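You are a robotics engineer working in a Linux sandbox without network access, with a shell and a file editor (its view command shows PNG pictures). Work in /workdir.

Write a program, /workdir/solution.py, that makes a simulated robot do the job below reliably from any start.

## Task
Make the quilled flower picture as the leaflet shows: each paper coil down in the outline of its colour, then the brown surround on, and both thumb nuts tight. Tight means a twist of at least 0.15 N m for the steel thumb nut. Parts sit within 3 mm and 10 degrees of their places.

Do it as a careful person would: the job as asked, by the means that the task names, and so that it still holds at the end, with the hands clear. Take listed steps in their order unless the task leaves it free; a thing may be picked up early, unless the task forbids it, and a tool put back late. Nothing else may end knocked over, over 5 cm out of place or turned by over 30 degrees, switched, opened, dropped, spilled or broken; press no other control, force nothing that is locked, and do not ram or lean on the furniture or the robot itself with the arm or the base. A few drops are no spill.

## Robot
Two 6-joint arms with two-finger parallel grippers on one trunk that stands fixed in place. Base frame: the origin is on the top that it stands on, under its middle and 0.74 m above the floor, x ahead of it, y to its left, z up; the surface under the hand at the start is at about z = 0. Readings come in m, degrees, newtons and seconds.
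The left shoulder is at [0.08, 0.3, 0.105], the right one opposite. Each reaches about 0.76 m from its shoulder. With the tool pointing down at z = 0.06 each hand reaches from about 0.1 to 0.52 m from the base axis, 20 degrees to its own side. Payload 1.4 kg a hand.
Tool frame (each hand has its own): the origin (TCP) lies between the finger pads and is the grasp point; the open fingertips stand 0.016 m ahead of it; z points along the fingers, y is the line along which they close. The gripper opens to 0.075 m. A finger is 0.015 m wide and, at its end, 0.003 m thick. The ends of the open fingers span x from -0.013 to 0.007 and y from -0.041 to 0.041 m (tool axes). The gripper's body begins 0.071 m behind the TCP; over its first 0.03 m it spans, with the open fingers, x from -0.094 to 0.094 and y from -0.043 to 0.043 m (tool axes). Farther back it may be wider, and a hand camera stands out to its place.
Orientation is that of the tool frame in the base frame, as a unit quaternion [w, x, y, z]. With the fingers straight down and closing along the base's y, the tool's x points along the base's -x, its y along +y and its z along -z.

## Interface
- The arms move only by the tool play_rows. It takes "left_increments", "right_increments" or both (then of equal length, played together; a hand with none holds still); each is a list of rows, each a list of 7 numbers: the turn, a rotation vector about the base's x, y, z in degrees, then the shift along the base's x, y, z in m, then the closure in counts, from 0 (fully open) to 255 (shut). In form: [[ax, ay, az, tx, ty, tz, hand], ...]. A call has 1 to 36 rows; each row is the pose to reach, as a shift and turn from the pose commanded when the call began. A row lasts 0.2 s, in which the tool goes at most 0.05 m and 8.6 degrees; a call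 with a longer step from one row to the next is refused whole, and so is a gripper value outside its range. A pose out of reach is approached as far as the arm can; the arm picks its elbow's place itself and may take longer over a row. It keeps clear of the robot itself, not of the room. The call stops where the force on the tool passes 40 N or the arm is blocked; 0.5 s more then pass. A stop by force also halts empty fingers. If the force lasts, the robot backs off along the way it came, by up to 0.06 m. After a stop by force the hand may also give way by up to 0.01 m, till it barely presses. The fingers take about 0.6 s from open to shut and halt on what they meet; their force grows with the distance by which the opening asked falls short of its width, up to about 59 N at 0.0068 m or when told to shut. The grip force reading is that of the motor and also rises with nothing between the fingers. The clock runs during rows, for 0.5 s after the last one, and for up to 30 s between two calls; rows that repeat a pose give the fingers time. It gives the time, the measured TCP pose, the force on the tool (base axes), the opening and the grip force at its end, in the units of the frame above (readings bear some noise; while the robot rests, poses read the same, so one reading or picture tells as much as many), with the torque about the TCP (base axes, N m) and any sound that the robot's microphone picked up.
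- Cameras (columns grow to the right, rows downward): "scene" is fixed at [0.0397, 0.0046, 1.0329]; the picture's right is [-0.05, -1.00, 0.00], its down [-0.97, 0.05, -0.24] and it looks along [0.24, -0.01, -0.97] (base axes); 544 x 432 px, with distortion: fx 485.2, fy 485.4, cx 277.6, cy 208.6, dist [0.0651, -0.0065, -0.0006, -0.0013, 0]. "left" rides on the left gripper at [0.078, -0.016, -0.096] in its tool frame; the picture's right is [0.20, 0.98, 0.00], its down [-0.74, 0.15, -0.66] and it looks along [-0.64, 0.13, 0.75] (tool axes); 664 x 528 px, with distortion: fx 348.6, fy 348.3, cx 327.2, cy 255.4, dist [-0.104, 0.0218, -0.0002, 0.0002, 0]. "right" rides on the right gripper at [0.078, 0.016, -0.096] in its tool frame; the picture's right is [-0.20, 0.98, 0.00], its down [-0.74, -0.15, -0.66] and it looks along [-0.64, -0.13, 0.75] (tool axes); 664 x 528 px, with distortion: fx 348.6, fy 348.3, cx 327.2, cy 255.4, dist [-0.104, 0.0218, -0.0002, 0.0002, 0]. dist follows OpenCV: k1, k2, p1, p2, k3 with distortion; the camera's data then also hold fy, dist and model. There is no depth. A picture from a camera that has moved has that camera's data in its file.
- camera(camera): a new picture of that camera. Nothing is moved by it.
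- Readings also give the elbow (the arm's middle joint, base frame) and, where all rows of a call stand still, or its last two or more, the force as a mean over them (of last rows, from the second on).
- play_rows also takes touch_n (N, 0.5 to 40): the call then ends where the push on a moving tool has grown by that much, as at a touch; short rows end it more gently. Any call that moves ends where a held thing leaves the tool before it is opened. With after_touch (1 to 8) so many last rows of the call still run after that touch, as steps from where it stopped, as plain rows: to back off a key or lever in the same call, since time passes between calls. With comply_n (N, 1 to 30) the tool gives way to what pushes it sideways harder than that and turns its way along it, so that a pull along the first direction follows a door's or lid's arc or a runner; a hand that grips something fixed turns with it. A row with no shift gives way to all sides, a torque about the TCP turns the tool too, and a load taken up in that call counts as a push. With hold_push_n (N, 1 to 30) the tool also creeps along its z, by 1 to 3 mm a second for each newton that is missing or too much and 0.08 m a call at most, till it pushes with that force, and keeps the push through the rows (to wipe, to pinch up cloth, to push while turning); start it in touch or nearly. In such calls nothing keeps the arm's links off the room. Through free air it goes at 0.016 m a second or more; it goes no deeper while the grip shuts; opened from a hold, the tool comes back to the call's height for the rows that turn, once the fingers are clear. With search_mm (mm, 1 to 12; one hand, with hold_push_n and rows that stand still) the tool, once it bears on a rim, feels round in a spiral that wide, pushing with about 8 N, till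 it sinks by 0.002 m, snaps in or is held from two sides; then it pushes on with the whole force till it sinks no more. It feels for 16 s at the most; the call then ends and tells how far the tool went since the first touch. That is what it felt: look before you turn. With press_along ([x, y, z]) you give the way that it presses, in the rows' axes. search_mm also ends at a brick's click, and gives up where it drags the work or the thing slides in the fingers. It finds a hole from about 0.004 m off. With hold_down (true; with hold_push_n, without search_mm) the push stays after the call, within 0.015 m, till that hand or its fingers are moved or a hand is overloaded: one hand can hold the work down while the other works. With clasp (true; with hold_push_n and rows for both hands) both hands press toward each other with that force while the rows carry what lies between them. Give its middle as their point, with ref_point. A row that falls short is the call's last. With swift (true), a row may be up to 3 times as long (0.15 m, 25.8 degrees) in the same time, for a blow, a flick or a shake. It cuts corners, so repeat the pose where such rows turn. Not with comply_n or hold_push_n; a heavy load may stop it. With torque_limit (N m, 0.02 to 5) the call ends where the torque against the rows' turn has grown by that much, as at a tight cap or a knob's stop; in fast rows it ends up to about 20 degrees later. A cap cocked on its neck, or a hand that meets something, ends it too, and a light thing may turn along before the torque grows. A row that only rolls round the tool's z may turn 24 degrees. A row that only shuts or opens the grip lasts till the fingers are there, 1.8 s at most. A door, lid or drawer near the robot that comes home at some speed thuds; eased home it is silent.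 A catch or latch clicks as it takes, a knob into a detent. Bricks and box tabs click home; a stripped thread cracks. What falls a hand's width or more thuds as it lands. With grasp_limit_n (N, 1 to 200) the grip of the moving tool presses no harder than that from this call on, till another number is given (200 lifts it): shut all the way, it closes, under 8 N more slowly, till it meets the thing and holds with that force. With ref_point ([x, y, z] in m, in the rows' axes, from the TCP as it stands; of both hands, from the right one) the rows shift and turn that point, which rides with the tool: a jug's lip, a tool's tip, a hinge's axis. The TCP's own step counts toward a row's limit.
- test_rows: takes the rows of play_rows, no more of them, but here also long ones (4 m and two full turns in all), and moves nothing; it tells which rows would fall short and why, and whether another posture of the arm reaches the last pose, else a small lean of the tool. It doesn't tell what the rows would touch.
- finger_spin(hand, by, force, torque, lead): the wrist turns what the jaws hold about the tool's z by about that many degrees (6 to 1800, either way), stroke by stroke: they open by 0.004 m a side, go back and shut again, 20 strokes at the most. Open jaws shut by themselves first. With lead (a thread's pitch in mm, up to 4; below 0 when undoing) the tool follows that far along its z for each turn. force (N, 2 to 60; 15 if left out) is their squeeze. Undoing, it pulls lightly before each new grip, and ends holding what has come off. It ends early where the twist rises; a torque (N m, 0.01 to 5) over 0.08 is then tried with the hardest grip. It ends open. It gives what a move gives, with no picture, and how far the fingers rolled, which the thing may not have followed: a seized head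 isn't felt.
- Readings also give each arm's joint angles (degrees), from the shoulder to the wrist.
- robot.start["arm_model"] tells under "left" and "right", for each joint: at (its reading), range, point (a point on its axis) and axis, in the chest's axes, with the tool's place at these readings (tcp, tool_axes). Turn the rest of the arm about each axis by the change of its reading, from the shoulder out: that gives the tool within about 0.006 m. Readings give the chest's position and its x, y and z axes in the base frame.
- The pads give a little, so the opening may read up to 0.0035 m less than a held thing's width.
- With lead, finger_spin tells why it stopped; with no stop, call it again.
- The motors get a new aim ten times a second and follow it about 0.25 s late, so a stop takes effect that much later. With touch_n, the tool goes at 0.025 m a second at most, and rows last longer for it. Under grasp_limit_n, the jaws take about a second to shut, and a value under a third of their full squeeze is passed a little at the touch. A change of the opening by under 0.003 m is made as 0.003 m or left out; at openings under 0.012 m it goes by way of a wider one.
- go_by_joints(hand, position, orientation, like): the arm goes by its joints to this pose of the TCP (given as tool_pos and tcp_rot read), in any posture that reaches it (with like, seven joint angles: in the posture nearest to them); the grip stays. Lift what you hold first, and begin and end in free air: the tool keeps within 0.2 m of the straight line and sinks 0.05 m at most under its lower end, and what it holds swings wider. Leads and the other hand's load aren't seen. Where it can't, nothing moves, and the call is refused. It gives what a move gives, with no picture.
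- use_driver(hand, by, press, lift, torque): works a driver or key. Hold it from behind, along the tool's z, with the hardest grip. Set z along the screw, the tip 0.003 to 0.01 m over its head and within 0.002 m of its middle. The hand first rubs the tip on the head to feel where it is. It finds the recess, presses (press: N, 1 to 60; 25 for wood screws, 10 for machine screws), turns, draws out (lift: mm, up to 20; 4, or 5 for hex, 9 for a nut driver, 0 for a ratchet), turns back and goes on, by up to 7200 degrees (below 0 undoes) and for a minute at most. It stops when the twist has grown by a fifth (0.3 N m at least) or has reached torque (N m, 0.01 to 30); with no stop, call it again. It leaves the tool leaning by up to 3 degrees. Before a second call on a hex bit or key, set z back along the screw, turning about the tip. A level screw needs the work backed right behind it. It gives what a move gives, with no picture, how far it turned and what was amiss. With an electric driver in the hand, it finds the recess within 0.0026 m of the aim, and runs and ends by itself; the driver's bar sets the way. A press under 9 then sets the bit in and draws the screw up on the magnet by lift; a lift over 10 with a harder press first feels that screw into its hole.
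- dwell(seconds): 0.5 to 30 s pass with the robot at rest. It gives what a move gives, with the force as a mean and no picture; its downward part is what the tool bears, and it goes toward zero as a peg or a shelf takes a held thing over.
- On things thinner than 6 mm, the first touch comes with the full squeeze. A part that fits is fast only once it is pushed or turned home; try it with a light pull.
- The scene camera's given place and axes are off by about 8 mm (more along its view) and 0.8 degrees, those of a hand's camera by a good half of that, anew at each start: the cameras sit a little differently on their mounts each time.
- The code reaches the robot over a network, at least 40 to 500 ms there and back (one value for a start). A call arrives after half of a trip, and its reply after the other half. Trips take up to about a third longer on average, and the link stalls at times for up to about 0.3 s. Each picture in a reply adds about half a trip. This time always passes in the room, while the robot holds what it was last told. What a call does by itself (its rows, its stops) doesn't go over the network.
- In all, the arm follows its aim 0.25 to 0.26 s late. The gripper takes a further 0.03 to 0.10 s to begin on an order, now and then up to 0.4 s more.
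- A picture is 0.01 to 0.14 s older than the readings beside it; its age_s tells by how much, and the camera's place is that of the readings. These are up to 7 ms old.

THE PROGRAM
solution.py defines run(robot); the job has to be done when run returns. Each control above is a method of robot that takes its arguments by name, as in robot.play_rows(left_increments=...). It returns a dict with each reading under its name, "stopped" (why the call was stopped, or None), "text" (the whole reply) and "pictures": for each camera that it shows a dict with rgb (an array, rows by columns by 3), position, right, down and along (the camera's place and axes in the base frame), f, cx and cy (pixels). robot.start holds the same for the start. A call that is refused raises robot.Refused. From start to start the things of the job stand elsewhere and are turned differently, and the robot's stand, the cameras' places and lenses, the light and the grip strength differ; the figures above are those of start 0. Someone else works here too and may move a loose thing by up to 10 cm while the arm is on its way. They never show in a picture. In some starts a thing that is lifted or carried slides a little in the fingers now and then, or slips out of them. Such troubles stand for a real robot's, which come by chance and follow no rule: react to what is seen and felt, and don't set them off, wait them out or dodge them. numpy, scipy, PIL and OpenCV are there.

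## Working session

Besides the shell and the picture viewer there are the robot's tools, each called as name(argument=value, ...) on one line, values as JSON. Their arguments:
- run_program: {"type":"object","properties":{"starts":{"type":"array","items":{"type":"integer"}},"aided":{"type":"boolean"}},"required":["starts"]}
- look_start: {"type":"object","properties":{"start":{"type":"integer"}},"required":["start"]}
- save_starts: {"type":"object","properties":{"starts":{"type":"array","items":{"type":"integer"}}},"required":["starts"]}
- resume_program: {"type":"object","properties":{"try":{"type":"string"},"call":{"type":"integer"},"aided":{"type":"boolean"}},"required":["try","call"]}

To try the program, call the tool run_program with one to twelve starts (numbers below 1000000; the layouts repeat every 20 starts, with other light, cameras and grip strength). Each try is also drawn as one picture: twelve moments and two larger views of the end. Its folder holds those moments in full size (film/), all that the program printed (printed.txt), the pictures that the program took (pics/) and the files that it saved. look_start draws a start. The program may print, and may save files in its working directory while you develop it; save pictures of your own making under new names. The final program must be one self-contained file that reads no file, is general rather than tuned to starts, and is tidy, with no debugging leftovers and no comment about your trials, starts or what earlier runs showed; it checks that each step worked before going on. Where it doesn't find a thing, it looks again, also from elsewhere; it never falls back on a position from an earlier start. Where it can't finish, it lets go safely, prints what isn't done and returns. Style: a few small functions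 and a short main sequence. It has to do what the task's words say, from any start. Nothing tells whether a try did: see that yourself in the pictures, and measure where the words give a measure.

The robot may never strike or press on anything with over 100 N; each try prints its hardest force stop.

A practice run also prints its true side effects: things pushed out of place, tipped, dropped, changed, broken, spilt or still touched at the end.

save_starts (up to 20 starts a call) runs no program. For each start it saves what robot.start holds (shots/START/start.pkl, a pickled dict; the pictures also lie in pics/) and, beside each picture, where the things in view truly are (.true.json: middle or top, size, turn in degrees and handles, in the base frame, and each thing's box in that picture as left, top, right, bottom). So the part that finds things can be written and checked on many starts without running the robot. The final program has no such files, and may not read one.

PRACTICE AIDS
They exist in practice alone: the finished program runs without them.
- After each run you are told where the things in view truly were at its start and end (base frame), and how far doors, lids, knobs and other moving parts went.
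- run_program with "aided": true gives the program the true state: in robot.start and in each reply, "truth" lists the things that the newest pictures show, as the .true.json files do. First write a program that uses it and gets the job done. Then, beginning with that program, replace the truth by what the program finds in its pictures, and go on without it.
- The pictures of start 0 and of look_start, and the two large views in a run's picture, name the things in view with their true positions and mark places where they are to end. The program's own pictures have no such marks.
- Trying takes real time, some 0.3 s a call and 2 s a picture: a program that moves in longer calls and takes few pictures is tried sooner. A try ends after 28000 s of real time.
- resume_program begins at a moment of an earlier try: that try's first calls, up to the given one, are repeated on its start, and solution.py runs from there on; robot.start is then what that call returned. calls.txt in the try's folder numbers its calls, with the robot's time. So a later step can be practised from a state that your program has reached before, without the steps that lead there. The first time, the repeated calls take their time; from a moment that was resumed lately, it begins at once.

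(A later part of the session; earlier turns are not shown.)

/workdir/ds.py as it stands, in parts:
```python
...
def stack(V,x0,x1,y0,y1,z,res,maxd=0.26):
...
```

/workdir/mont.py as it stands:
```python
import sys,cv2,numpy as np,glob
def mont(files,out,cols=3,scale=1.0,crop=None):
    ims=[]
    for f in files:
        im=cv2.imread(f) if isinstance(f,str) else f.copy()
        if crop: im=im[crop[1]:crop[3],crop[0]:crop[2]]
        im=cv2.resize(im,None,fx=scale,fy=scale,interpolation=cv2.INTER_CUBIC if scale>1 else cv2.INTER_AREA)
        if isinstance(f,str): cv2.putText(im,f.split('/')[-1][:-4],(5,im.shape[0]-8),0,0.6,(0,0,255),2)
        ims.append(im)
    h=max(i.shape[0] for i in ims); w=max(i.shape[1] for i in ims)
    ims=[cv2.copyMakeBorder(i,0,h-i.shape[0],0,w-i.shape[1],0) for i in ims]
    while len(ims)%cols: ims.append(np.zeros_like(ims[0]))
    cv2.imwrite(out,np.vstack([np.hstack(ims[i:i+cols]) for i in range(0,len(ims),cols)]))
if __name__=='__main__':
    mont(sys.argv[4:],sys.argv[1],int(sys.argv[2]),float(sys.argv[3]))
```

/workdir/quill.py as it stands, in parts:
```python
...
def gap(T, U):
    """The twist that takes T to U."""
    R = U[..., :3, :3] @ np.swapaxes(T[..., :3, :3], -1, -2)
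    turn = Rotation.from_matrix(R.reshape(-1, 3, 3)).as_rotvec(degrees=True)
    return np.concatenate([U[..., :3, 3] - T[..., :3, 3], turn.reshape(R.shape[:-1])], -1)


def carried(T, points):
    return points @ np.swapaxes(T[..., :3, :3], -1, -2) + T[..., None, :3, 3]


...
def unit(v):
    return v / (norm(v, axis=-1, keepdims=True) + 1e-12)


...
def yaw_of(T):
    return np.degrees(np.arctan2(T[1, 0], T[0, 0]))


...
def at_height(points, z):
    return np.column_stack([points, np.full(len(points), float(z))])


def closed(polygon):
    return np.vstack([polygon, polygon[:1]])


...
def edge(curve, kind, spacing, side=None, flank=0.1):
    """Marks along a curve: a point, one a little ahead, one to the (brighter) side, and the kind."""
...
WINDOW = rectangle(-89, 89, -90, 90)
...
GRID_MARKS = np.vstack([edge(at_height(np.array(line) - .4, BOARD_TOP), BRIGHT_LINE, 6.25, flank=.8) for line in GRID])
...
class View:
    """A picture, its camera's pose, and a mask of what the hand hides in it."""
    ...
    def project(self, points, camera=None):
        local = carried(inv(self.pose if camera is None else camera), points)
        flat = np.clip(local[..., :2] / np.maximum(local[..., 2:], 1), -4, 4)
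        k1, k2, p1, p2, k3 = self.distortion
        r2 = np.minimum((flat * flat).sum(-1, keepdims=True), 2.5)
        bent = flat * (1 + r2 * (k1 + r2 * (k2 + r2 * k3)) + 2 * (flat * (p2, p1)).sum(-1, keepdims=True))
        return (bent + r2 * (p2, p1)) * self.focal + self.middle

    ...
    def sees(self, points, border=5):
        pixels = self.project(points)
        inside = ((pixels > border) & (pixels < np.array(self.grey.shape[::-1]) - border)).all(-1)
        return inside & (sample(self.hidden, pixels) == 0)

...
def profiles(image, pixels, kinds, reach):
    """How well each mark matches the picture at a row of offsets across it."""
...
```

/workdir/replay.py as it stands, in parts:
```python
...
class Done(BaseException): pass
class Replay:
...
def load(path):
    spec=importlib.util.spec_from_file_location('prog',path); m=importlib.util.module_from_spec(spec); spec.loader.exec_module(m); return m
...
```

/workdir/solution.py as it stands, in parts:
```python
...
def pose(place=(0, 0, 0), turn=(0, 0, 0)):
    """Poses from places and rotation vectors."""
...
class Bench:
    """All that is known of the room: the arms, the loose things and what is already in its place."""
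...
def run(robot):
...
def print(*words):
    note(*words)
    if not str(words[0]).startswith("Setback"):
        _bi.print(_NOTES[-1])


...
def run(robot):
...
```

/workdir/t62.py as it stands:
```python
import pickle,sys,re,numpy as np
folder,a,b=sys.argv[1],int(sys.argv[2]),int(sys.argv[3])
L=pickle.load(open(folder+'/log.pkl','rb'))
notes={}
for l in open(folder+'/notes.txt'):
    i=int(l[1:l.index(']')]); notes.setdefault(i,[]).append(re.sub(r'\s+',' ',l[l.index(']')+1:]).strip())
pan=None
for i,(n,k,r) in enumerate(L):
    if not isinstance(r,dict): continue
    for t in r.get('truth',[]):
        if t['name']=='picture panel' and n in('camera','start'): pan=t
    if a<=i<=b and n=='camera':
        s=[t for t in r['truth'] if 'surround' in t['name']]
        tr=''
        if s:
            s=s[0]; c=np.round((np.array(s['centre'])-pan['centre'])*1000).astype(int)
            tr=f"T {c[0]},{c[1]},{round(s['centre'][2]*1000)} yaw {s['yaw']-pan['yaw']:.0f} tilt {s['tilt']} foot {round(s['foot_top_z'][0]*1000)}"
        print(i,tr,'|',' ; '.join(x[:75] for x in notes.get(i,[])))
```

```bash
cd /workdir && python t62.py runs/019_start9 375 479 | sed -e 's/bar \([0-9.]*\) \([0-9.]*\) \[[^]]*\] \[[^]]*, \([^],]*\)\]/h\1 b\2 dyaw \3/' | cut -c1-150 | head -56
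```

```text
375 T 0,265,30 yaw 0 tilt 0 foot 24 | h1.0 b0.53 dyaw 0.19
380 T 0,265,30 yaw 0 tilt 0 foot 24 | gripped [-0.5 0.4 -0. ] [-0.2 -0.1 -0.1]
382 T 2,267,81 yaw 0 tilt 5 foot 64 | h0.99 b0.68 dyaw -0.22
385 T 0,3,80 yaw 0 tilt 5 foot 64 | h0.96 b0.61 dyaw -0.19
388 T 2,2,60 yaw 0 tilt 1 foot 52 | h0.98 b0.63 dyaw 0.0 ; off 64.5 [ 0.7 2.1 -0.1] [ 0.7 2.1 -0.1] [0.9, 1.5, -0.1]
390 T 2,1,60 yaw 0 tilt 1 foot 51 | h0.98 b0.57 dyaw -0.02 ; off 64.5 [ 0.2 1.2 -0.8] [ 0.2 1.2 -0.8] [2.5, -1.4, 0.6]
392 T 2,1,60 yaw 0 tilt 1 foot 51 | h0.98 b0.63 dyaw 0.02 ; off 64.5 [ 0.2 1.2 -0.8] [ 0.2 1.2 -0.8] [0.0, -1.4, 1.0]
394 T 2,1,60 yaw 0 tilt 1 foot 51 | h0.98 b0.54 dyaw -0.02 ; off 64.5 [ 0.1 1.2 -0.8] [ 0.1 1.2 -0.8] [1.0, 0.7, 1.3]
396 T 2,1,61 yaw 0 tilt 3 foot 47 | h0.97 b0.34 dyaw 1.32 ; off 56.5 [1.4 1.3 8.2] [1.4 1.3 8.2] [3.1, 2.1, 22.1]
398 T 2,0,60 yaw 1 tilt 3 foot 46 | h0.97 b0.45 dyaw -0.23 ; off 64.5 [-1.4 0.2 -1.5] [-1.4 0.2 -1.5] [-0.6, 2.0, 0.9]
400 T 3,0,60 yaw 1 tilt 4 foot 46 | h0.97 b0.39 dyaw 0.17 ; off 64.5 [-0.1 -0.3 -1.2] [-0.1 -0.3 -1.2] [-0.6, 1.4, -1.5]
402 T 2,-1,54 yaw 1 tilt 4 foot 38 | h0.94 b0.49 dyaw 0.15 ; off 56.5 [-1.4 -0.5 1. ] [-1.4 -0.5 1. ] [0.6, -1.5, 1.3]
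404 T 2,-1,54 yaw 1 tilt 4 foot 37 | h0.94 b0.2 dyaw 0.04 ; off 56.25 [-1.4 -0.5 1. ] [-1.4 -0.5 1. ] [2.9, -0.7, 1.5]
406 T 2,-1,54 yaw 1 tilt 4 foot 37 | h0.95 b0.11 dyaw 0.18 ; off 56.25 [-2. -0.5 0.9] [-2. -0.5 0.9] [1.9, -1.3, 1.6]
408 T 2,-1,54 yaw 1 tilt 4 foot 37 | h0.94 b0.3 dyaw 0.21 ; off 56.25 [-2.6 -0.5 0.9] [-2.6 -0.5 0.9] [1.7, -0.6, 0.2]
410 T 2,-1,54 yaw 1 tilt 4 foot 37 | h0.94 b0.28 dyaw -0.03 ; off 56.25 [-2.5 -0.4 0.9] [-2.5 -0.4 0.9] [1.3, -0.4, -0.1]
412 T 2,-1,54 yaw 1 tilt 4 foot 36 | h0.93 b0.46 dyaw 0.07 ; off 49.0 [-2. -0.6 5.2] [-2. -0.6 5.2] [-1.5, 3.1, 2.0]
414 T 2,-1,53 yaw 1 tilt 4 foot 36 | h0.93 b0.49 dyaw -0.1 ; off 48.5 [-1.1 -0.5 1.1] [-1.7 -0.5 4.9] [2.0, 3.1, 3.4]
416 T 2,-1,53 yaw 1 tilt 4 foot 36 | h0.94 b0.46 dyaw -0.0 ; off 48.5 [-1.1 -0.5 0.8] [-1.9 -0.5 3.9] [-0.8, 3.7, 2.3]
418 T 2,-1,53 yaw 1 tilt 4 foot 36 | h0.94 b0.48 dyaw 0.14 ; off 48.5 [-1.1 -0.4 0.7] [-2.3 -0.4 2.4] [-1.9, 5.0, 2.7]
420 T 2,-1,53 yaw 1 tilt 4 foot 35 | h0.93 b0.44 dyaw 0.11 ; off 48.5 [-1. -0.3 0.6] [-2.6 -0.3 1. ] [-1.5, 5.1, 3.8]
422 T 2,-1,52 yaw 1 tilt 5 foot 33 | h0.57 b0.52 dyaw -0.23 ; off 37.0 [-1.2 -0.4 9.5] [-1.7 -0.4 9.8] [0.9, 3.8, 24.1]
424 T 2,-1,52 yaw 1 tilt 5 foot 33 | h0.58 b0.48 dyaw 0.31 ; off 48.5 [-1.3 -0.3 -1.9] [-2.5 -0.3 -2.8] [-1.7, 6.4, 3.7]
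426 T 2,-1,53 yaw 1 tilt 5 foot 33 | h0.91 b0.38 dyaw 0.19 ; off 48.5 [-0.9 -0.1 -1. ] [-2.8 -0.1 -2.7] [-2.8, 3.6, 0.5]
428 T 2,-1,52 yaw 1 tilt 5 foot 33 | h0.67 b0.44 dyaw 0.03 ; off 48.5 [-1.2 -0.1 -1.5] [-2.7 -0.1 -2.6] [-2.9, 1.7, 0.3]
430 T 3,-1,53 yaw 1 tilt 5 foot 35 | h0.9 b0.41 dyaw 0.1 ; off 48.5 [-0.5 -0.2 -0.1] [-2.2 -0.2 -1.3] [-2.7, 1.8, -1.7]
432 T 2,-1,52 yaw 2 tilt 5 foot 33 | h0.53 b0.42 dyaw -0.34 ; off 37.0 [-1.3 -0.3 9.5] [ 0.2 -0.3 11.6] [2.3, 0.6, 24.2]
434 T 2,-1,52 yaw 2 tilt 5 foot 33 | h0.81 b0.31 dyaw -0.05 ; off 48.5 [-2.2 -0.2 -1.4] [-0.5 -0.2 0.3] [-2.3, 3.7, 1.1]
436 T 3,0,53 yaw 2 tilt 5 foot 34 | h0.9 b0.31 dyaw 0.32 ; off 48.5 [-1.1 -0.3 0.1] [-1.2 -0.3 0.4] [-4.1, 2.3, -0.2]
438 T 4,0,53 yaw 2 tilt 5 foot 35 | h0.88 b0.3 dyaw -0.06 ; off 48.5 [-1.1 -0.3 -0.2] [-1. -0.3 0.5] [1.7, 0.5, 1.3]
440 T 4,0,53 yaw 2 tilt 5 foot 35 | h0.89 b0.31 dyaw -0.0 ; off 48.5 [-1.1 -0.3 -0.2] [-1. -0.3 0.4] [1.1, 2.5, 2.1]
442 T 3,0,52 yaw 2 tilt 5 foot 33 | h0.89 b0.34 dyaw -0.37 ; off 37.0 [-1.1 -0.2 9.3] [ 0.4 -0.1 10. ] [1.7, 2.6, 25.6]
444 T 3,0,52 yaw 2 tilt 5 foot 34 | h0.9 b0.3 dyaw -0.1 ; off 48.5 [ 1.3 -0.1 -2.1] [ 2.8 -0.1 -2. ] [-0.2, 4.8, 2.6]
446 T 4,0,53 yaw 2 tilt 4 foot 35 | h0.89 b0.37 dyaw -0.08 ; off 48.5 [ 1.4 -0.1 -0.3] [ 2.9 -0.1 -1.6] [2.5, 1.9, 1.2]
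448 T 4,0,53 yaw 2 tilt 4 foot 35 | h0.88 b0.39 dyaw 0.03 ; off 48.5 [ 1.4 -0.2 -0.2] [ 2.8 -0.1 -1.6] [0.8, 0.4, 0.4]
450 T 4,0,53 yaw 2 tilt 4 foot 36 | h0.9 b0.49 dyaw -0.14 ; off 48.5 [ 1.5 -0.2 -0.1] [ 3.4 -0.2 -0.9] [1.5, -1.7, 0.7]
452 T 3,0,52 yaw 2 tilt 5 foot 31 | h0.88 b0.73 dyaw 0.43 ; off 37.0 [ 1.7 -0.2 8.8] [ 1.2 -0.2 10.8] [0.8, 2.6, 23.0]
454 T 4,0,53 yaw 2 tilt 6 foot 32 | h0.89 b0.6 dyaw -0.17 ; off 48.5 [ 0.6 -1.2 -1.2] [ 0.7 -1.2 0.7] [-3.3, 2.9, 0.7]
456 T 4,0,53 yaw 2 tilt 6 foot 32 | h0.87 b0.44 dyaw -0.15 ; off 48.5 [ 0.6 -1.3 -0.5] [ 1.3 -1.3 0.9] [-2.7, 2.0, -0.1]
458 T 4,0,53 yaw 2 tilt 6 foot 32 | h0.86 b0.55 dyaw 0.05 ; off 48.5 [ 0.5 -1.3 -0.6] [ 1.1 -1.3 0.9] [2.8, -0.3, 3.2]
460 T 4,0,53 yaw 2 tilt 6 foot 33 | h0.9 b0.42 dyaw -0.11 ; off 48.5 [ 0.7 -1.2 -0.2] [ 1.6 -1.2 1.1] [-2.5, 3.1, -0.6]
462 T 3,0,52 yaw 2 tilt 6 foot 31 | h0.84 b0.72 dyaw 0.46 ; off 37.0 [ 0.3 -1.2 8.7] [-0.1 -1.2 12.1] [3.7, 1.7, 22.2]
464 T 3,0,53 yaw 2 tilt 6 foot 32 | h0.87 b0.47 dyaw -0.38 ; off 48.5 [ 0.4 0.9 -1.4] [ 0.9 0.9 -0.2] [3.3, 2.9, 2.4]
466 T 3,0,53 yaw 2 tilt 6 foot 33 | h0.9 b0.45 dyaw -0.33 ; off 48.5 [ 0.5 0.8 -0.1] [ 2.2 0.8 -0.4] [-2.2, 5.2, 1.6]
468 T 3,0,53 yaw 2 tilt 6 foot 33 | h0.9 b0.46 dyaw 0.0 ; off 48.5 [ 0.5 0.8 -0.1] [ 2.2 0.8 -0.3] [-1.2, 3.9, 1.2]
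470 T 3,-1,53 yaw 2 tilt 6 foot 33 | h0.9 b0.44 dyaw -0.25 ; off 48.5 [ 0.6 0.9 -0.1] [ 2.5 0.9 -1.2] [-0.3, 5.2, 2.2]
472 T 3,0,52 yaw 2 tilt 6 foot 30 | h0.79 b0.39 dyaw 0.31 ; off 37.0 [0.3 1.1 8.5] [1. 1.1 7.4] [2.2, 4.5, 22.8]
476 T 3,0,52 yaw 2 tilt 7 foot 28 | surround 0.6 0.76 [ 2.5 0.6 53. -3.8 6.5 1.3]
477 T 3,0,52 yaw 2 tilt 7 foot 28 | 
479 T 3,0,52 yaw 2 tilt 7 foot 28 | surround 0.66 0.71 [ 2.5 -1.2 52.3 -3.2 6.1 1.8] ; left [ -0. 103. 12.7 0. 0. 0. ]
```

```bash
cd /workdir && python - <<'E'
from replay import *
from mont import mont
ims=[]
for f,ids in (('runs/019_start7',(356,359,386)),('runs/019_start9',(385,394,420))):
    r=Replay(f)
    for i in ids:
        im=cv2.imread(r.files[i]); cv2.putText(im,f[-2:]+' '+str(i),(5,520),0,.6,(0,0,255),2); ims.append(im)
mont(ims,'v/a.png',3,.8)
E
```

```text
(no output)
```

View /workdir/v/a.png

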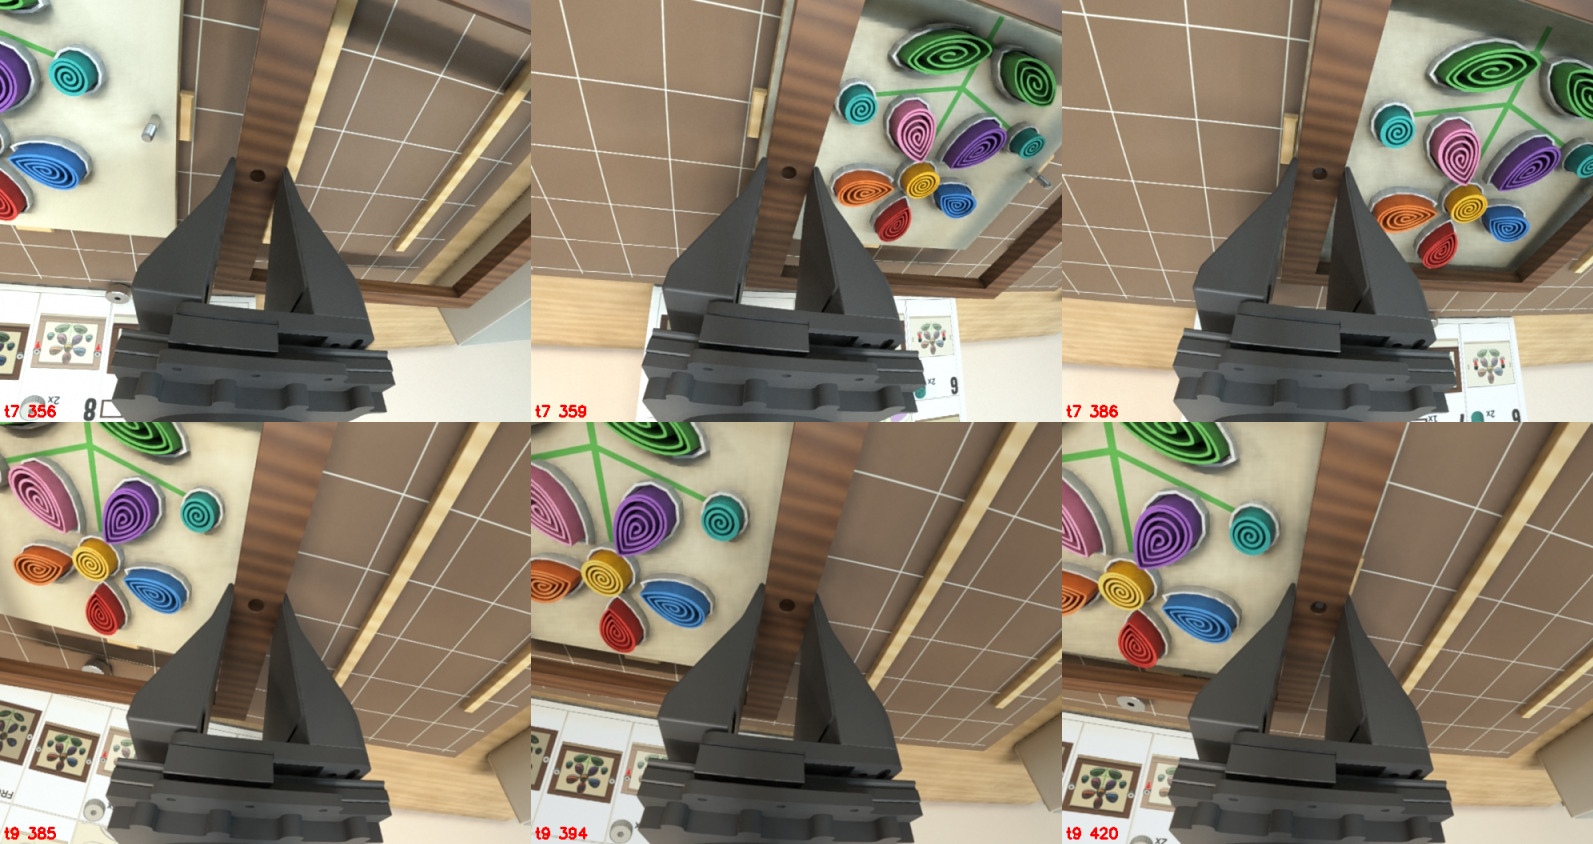

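```bash
cd /workdir && cat > t63.py <<'E'
# collect surround views (in hand and lying) with truth
from replay import *
import io,contextlib,os
def collect(folder):
    m=load(folder+'/solution.py'); r=Replay(folder); out=[]; state={}
    ol=m.Bench.look
    def look(bench,arm):
        v=ol(bench,arm); state.update(bench=bench,arm=arm); return v
    m.Bench.look=look
    ob=m.fit_bar; osu=m.fit_surround
    def rec(kind,view,was,res):
        arm,bench=state['arm'],state['bench']
        t={x['name']:x for x in r.entries[r.i][2].get('truth',[])}
        out.append(dict(folder=folder,i=r.i,kind=kind,file=r.files[r.i],pic=r.entries[r.i][2]['pictures'][arm.side],tint=np.array(arm.tint),cam=view.pose.copy(),was=was.copy(),res=res,tool=arm.tool,mount=arm.mount.copy(),opening=arm.opening,side=arm.side,panel=bench.panel.copy(),truth=t.get('picture surround'),tpanel=[x for x in r.entries[0][2]['truth'] if x['name']=='picture panel'][0],hidden=np.packbits(view.hidden)))
    def fb(view,was):
        f=ob(view,was); rec('held' if state['arm'].load is not None else 'bar',view,was,f.pose); return f
    def fs(view,ground,was):
        T=osu(view,ground,was); rec('lying',view,was,T); return T
    m.fit_bar=fb; m.fit_surround=fs
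    class Stop(BaseException): pass
    def stop(*a): raise Done()
    m.fasten=stop
    try:
        with contextlib.redirect_stdout(io.StringIO()): m.run(r)
    except Done: pass
    pickle.dump(out,open('sur/'+os.path.basename(folder)+'.pkl','wb')); print(folder,len(out))
os.makedirs('sur',exist_ok=True)
for f in sys.argv[1:]: collect(f)
E
export OMP_NUM_THREADS=1; (python t63.py runs/019_start{7,9,17,19,16,18} runs/017_start8 &  python t63.py runs/019_start{2,10,11,14,15} runs/017_start12 runs/015_start{3,5}; wait) 2>&1 | tail -20
```

```text
runs/019_start2 19
runs/019_start10 17
runs/019_start11 21
runs/019_start14 14
runs/019_start15 14
runs/017_start12 33
runs/015_start3 39
runs/015_start5 80
runs/019_start7 136
runs/019_start9 227
runs/019_start17 120
runs/019_start19 41
runs/019_start16 31
runs/019_start18 25
runs/017_start8 68
```

```bash
cd /workdir && cat > sur.py <<'E'
import pickle,glob,cv2,numpy as np,sys,importlib
import quill as m
from mont import mont
np.set_printoptions(suppress=True,linewidth=200,precision=1)
def recs(name): return pickle.load(open(f'sur/{name}.pkl','rb'))
def view_of(r):
    v=m.View(dict(r['pic'],rgb=cv2.imread(r['file'])[...,::-1]),r['tint'])
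    v.pose=r['cam']; v.hidden=np.unpackbits(r['hidden'])[:v.grey.size].reshape(v.grey.shape)
    return v
def draw(v,T,im=None,col=(0,255,0)):
    im=np.ascontiguousarray(v.rgb[...,::-1].astype(np.uint8)) if im is None else im
    for poly in m.PANEL,m.WINDOW:
        for z in (6,):
            p=m.edge(m.closed(m.at_height(poly,z)),m.STEP,4)[:,0]
            for q in v.project(m.carried(T,p)): cv2.circle(im,(int(q[0]*8),int(q[1]*8)),6,col,-1,cv2.LINE_AA,3)
    return im
E
python - <<'E'
from sur import *
ims=[]
for n,i in (('019_start7',356),('019_start9',420)):
    r=[r for r in recs(n) if r['i']==i][0]; v=view_of(r); print(r['tint'])
    ims+=[draw(v,r['was']),np.dstack([np.clip(128+300*v.redness,0,255).astype(np.uint8)]*3),np.dstack([np.clip(128+600*(v.log[...,0]-v.log[...,2]-.45-r['tint'][0]+r['tint'][1]),0,255).astype(np.uint8)]*3)]
mont(ims,'v/a.png',3,.8)
E
```

```text
[-0.1  0. ]
[-0. -0.]
```

View /workdir/v/a.png

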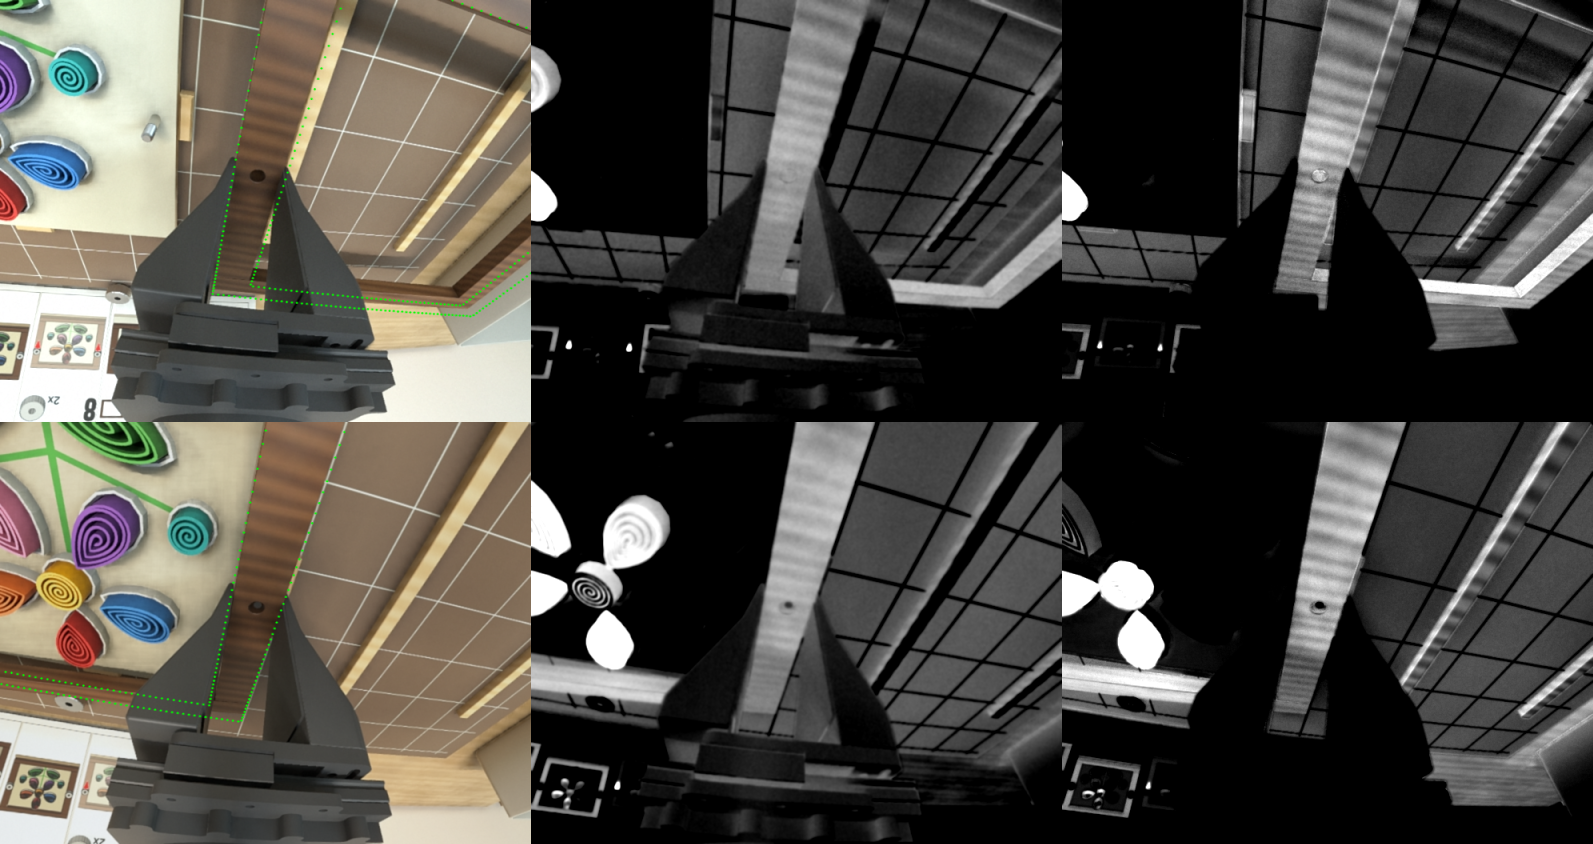

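```bash
cd /workdir && python - <<'E'
from sur import *
ims=[]
R=recs('019_start7')
for i in (348,350,356):
    r=[r for r in R if r['i']==i][0]; v=view_of(r)
    im=draw(v,r['was'] if r['kind']!='lying' else r['res'])
    G=m.GRID_MARKS[:,0]
    if r['kind']=='held': G=m.carried(np.linalg.inv(r['tool']),G)
    for q in v.project(G[v.sees(G)]): cv2.circle(im,(int(q[0]*8),int(q[1]*8)),6,(0,0,255),-1,cv2.LINE_AA,3)
    ims.append(im); print(i,r['kind'],m.gap(np.eye(4),r['was']),m.gap(m.DOWN,r['tool']),r['truth'],r['opening'])
mont(ims,'v/a.png',3,1)
E
```

```text
348 lying [  0.7 264.4  30.6   0.6   0.1   0.4] [-26.3 250.7 178.3   3.9 -14.3  28.3] {'name': 'picture surround', 'centre': [0.335, 0.45, 0.03], 'size': [0.23, 0.21, 0.012], 'yaw': -90.0, 'tilt': 0, 'foot_top_z': [0.024, 0.036]} 75.0
350 bar [  0.2 266.2  30.    0.    0.  179.7] [ -0.1 162.2  64.2   0.1   0.1  -0.3] {'name': 'picture surround', 'centre': [0.335, 0.45, 0.03], 'size': [0.23, 0.21, 0.012], 'yaw': -90.0, 'tilt': 0, 'foot_top_z': [0.024, 0.036]} 39.300000000000004
356 held [   0.1  103.    12.8 -180.     0.3   -0. ] [  0.9 159.6  84.7   5.1  -0.1  -0.3] {'name': 'picture surround', 'centre': [0.337, 0.449, 0.074], 'size': [0.23, 0.21, 0.012], 'yaw': -90.0, 'tilt': 4, 'foot_top_z': [0.058, 0.09]} 23.2
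```

View /workdir/v/a.png

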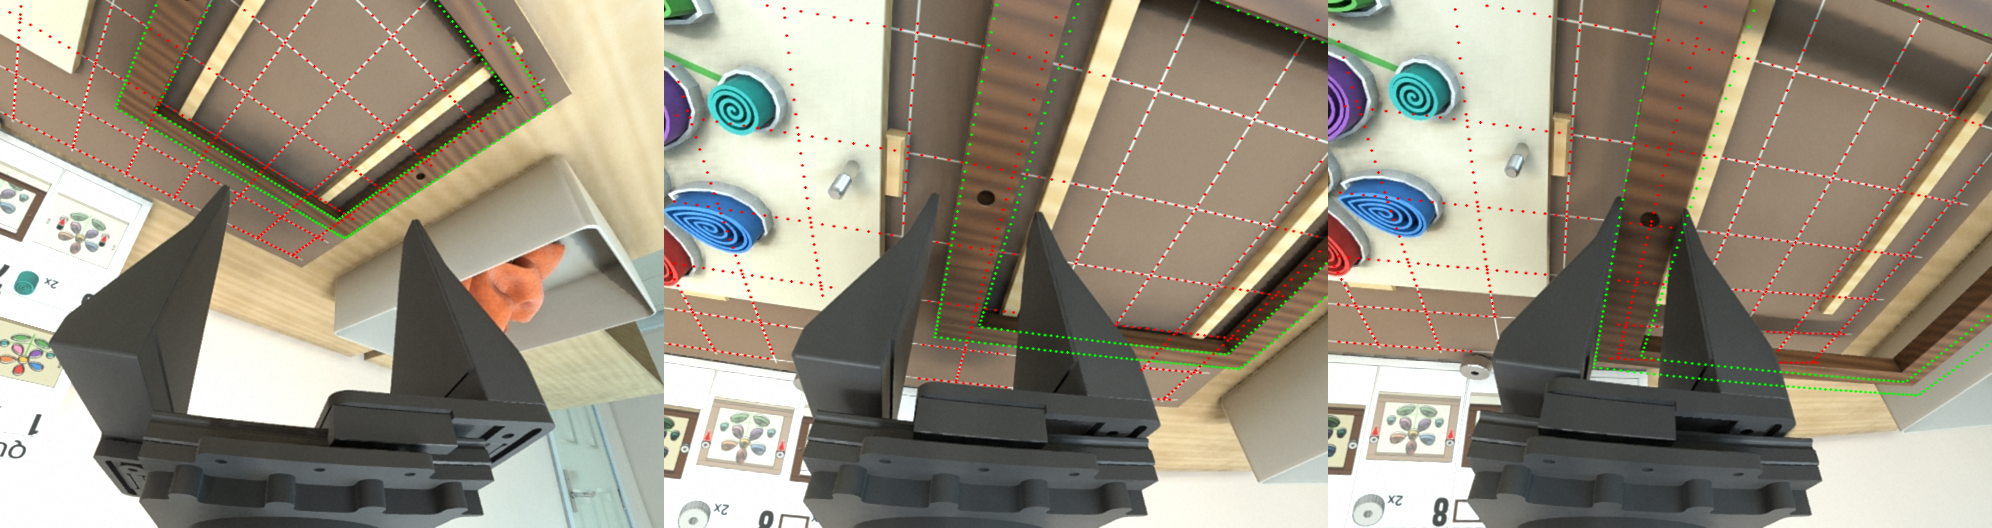

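```bash
cd /workdir && python - <<'E'
from sur import *
ims=[]
def crop(n,i,box,z=3):
    r=[r for r in recs(n) if r['i']==i][0]; v=view_of(r)
    im=np.clip((v.rgb[...,::-1]/255)**.7*330,0,255).astype(np.uint8)[box[1]:box[3],box[0]:box[2]]
    im=cv2.resize(im,None,fx=z,fy=z,interpolation=cv2.INTER_CUBIC)
    T=r['was'] if r['kind']!='lying' else r['res']
    for poly in m.PANEL,m.WINDOW:
        for h,col in ((6,(0,255,0)),(-6,(255,0,0))):
            p=m.edge(m.closed(m.at_height(poly,h)),m.STEP,8)[:,0]
            for q in (v.project(m.carried(T,p))+.5-box[:2])*z-.5: cv2.circle(im,(int(q[0]*8),int(q[1]*8)),10,col,-1,cv2.LINE_AA,3)
    ims.append(im)
crop('019_start7',350,(270,0,470,200)); crop('019_start7',348,(100,0,300,200)); crop('019_start7',348,(400,30,600,230))
crop('019_start9',375,(220,0,420,200)); crop('019_start9',375,(0,220,200,420)); crop('019_start7',350,(464,220,664,420))
mont(ims,'v/a.png',3,1)
E
```

```text
(no output)
```

View /workdir/v/a.png

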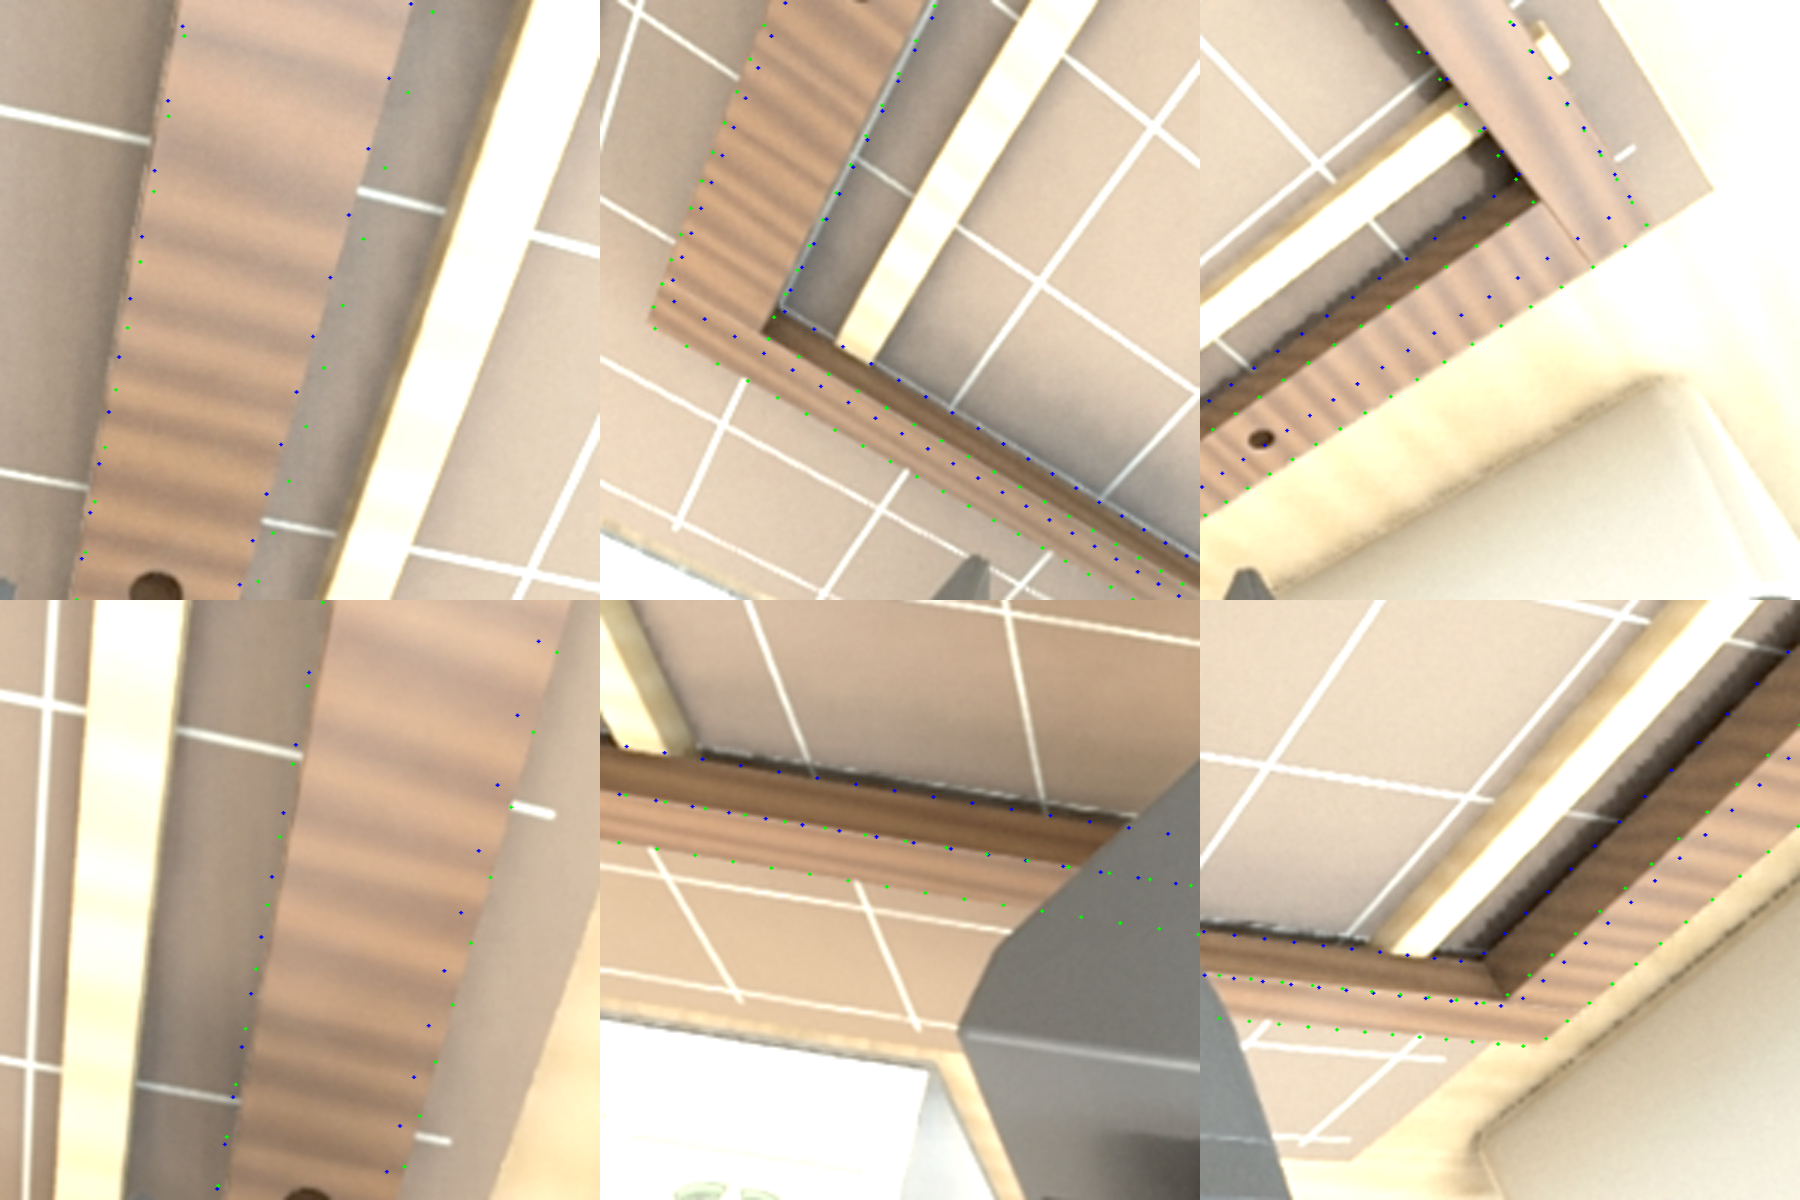

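```bash
cd /workdir && cat > t64.py <<'E'
from sur import *
# per-edge offsets (mm) after a flat fit on views of the surround lying on its rack / at home
import collections
res=collections.defaultdict(list)
for f in sorted(glob.glob('sur/*.pkl')):
    for r in pickle.load(open(f,'rb')):
        t=r['truth']
        if r['kind']=='held' or t is None or t['tilt']!=0 or r['res'] is None: continue
        v=view_of(r); T=r['res']; T=m.pose((*T[:2,3],t['centre'][2]*1000),m.yaw_of(T)*m.Z)
        if abs(T[2,3]-30)>.1 and abs(T[2,3]-34)>.1: continue
        eye=(np.linalg.inv(T)@v.pose)[:2,3]; o={}
        for name,poly in (('out',m.PANEL),('in',m.WINDOW[::-1])):
            for a,b in zip(poly,np.roll(poly,-1,0)):
                wall=np.linalg.det([b-a,eye-a])<0
                mk=m.edge(m.at_height([a,b],-6 if wall else 6),m.STEP,3,flank=.5)
                mk=mk[v.sees(m.carried(T,mk[:,0]))]
                if len(mk)<12: continue
                side=m.unit(mk[0,2]-mk[0,0]); ds=np.arange(-3,3.01,.1); sc=[]
                for d in ds:
                    px=np.stack([v.project(m.carried(T,mk[:,i]+d*side)) for i in range(3)])
                    sc.append(np.clip(m.profiles(v.redness,px,mk[:,3],0)[2],-.15,.15).mean())
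                sc=np.array(sc); w=np.maximum(sc-.7*sc.max(),0)
                if sc.max()>.05: o[name,'x' if a[0]==b[0] else 'y',np.sign(a[0] if a[0]==b[0] else a[1])]=((w@ds)/w.sum(),wall)
        for ax in 'xy':
            for s in (1,-1):
                if ('out',ax,s) in o and ('in',ax,s) in o: res['narrower',ax,r['kind']].append(o['out',ax,s][0]+o['in',ax,s][0])
            for n in 'out','in':
                if (n,ax,1) in o and (n,ax,-1) in o: res['pair',n,ax].append((o[n,ax,1][0]+o[n,ax,-1][0])/2)
for k,x in sorted(res.items()): print(k,len(x),np.round(np.percentile(x,[15,50,85]),2).tolist())
E
python t64.py
```

```text
('narrower', 'x', 'bar') 18 [-1.21, -0.96, -0.69]
('narrower', 'x', 'lying') 49 [-1.36, 0.66, 1.23]
('narrower', 'y', 'bar') 19 [0.9, 1.04, 1.45]
('narrower', 'y', 'lying') 64 [0.38, 0.88, 1.27]
('pair', 'in', 'x') 21 [-0.24, -0.04, 0.08]
('pair', 'in', 'y') 33 [0.9, 1.1, 1.37]
('pair', 'out', 'x') 17 [-0.67, -0.06, 0.11]
('pair', 'out', 'y') 34 [-0.47, -0.29, -0.16]
```

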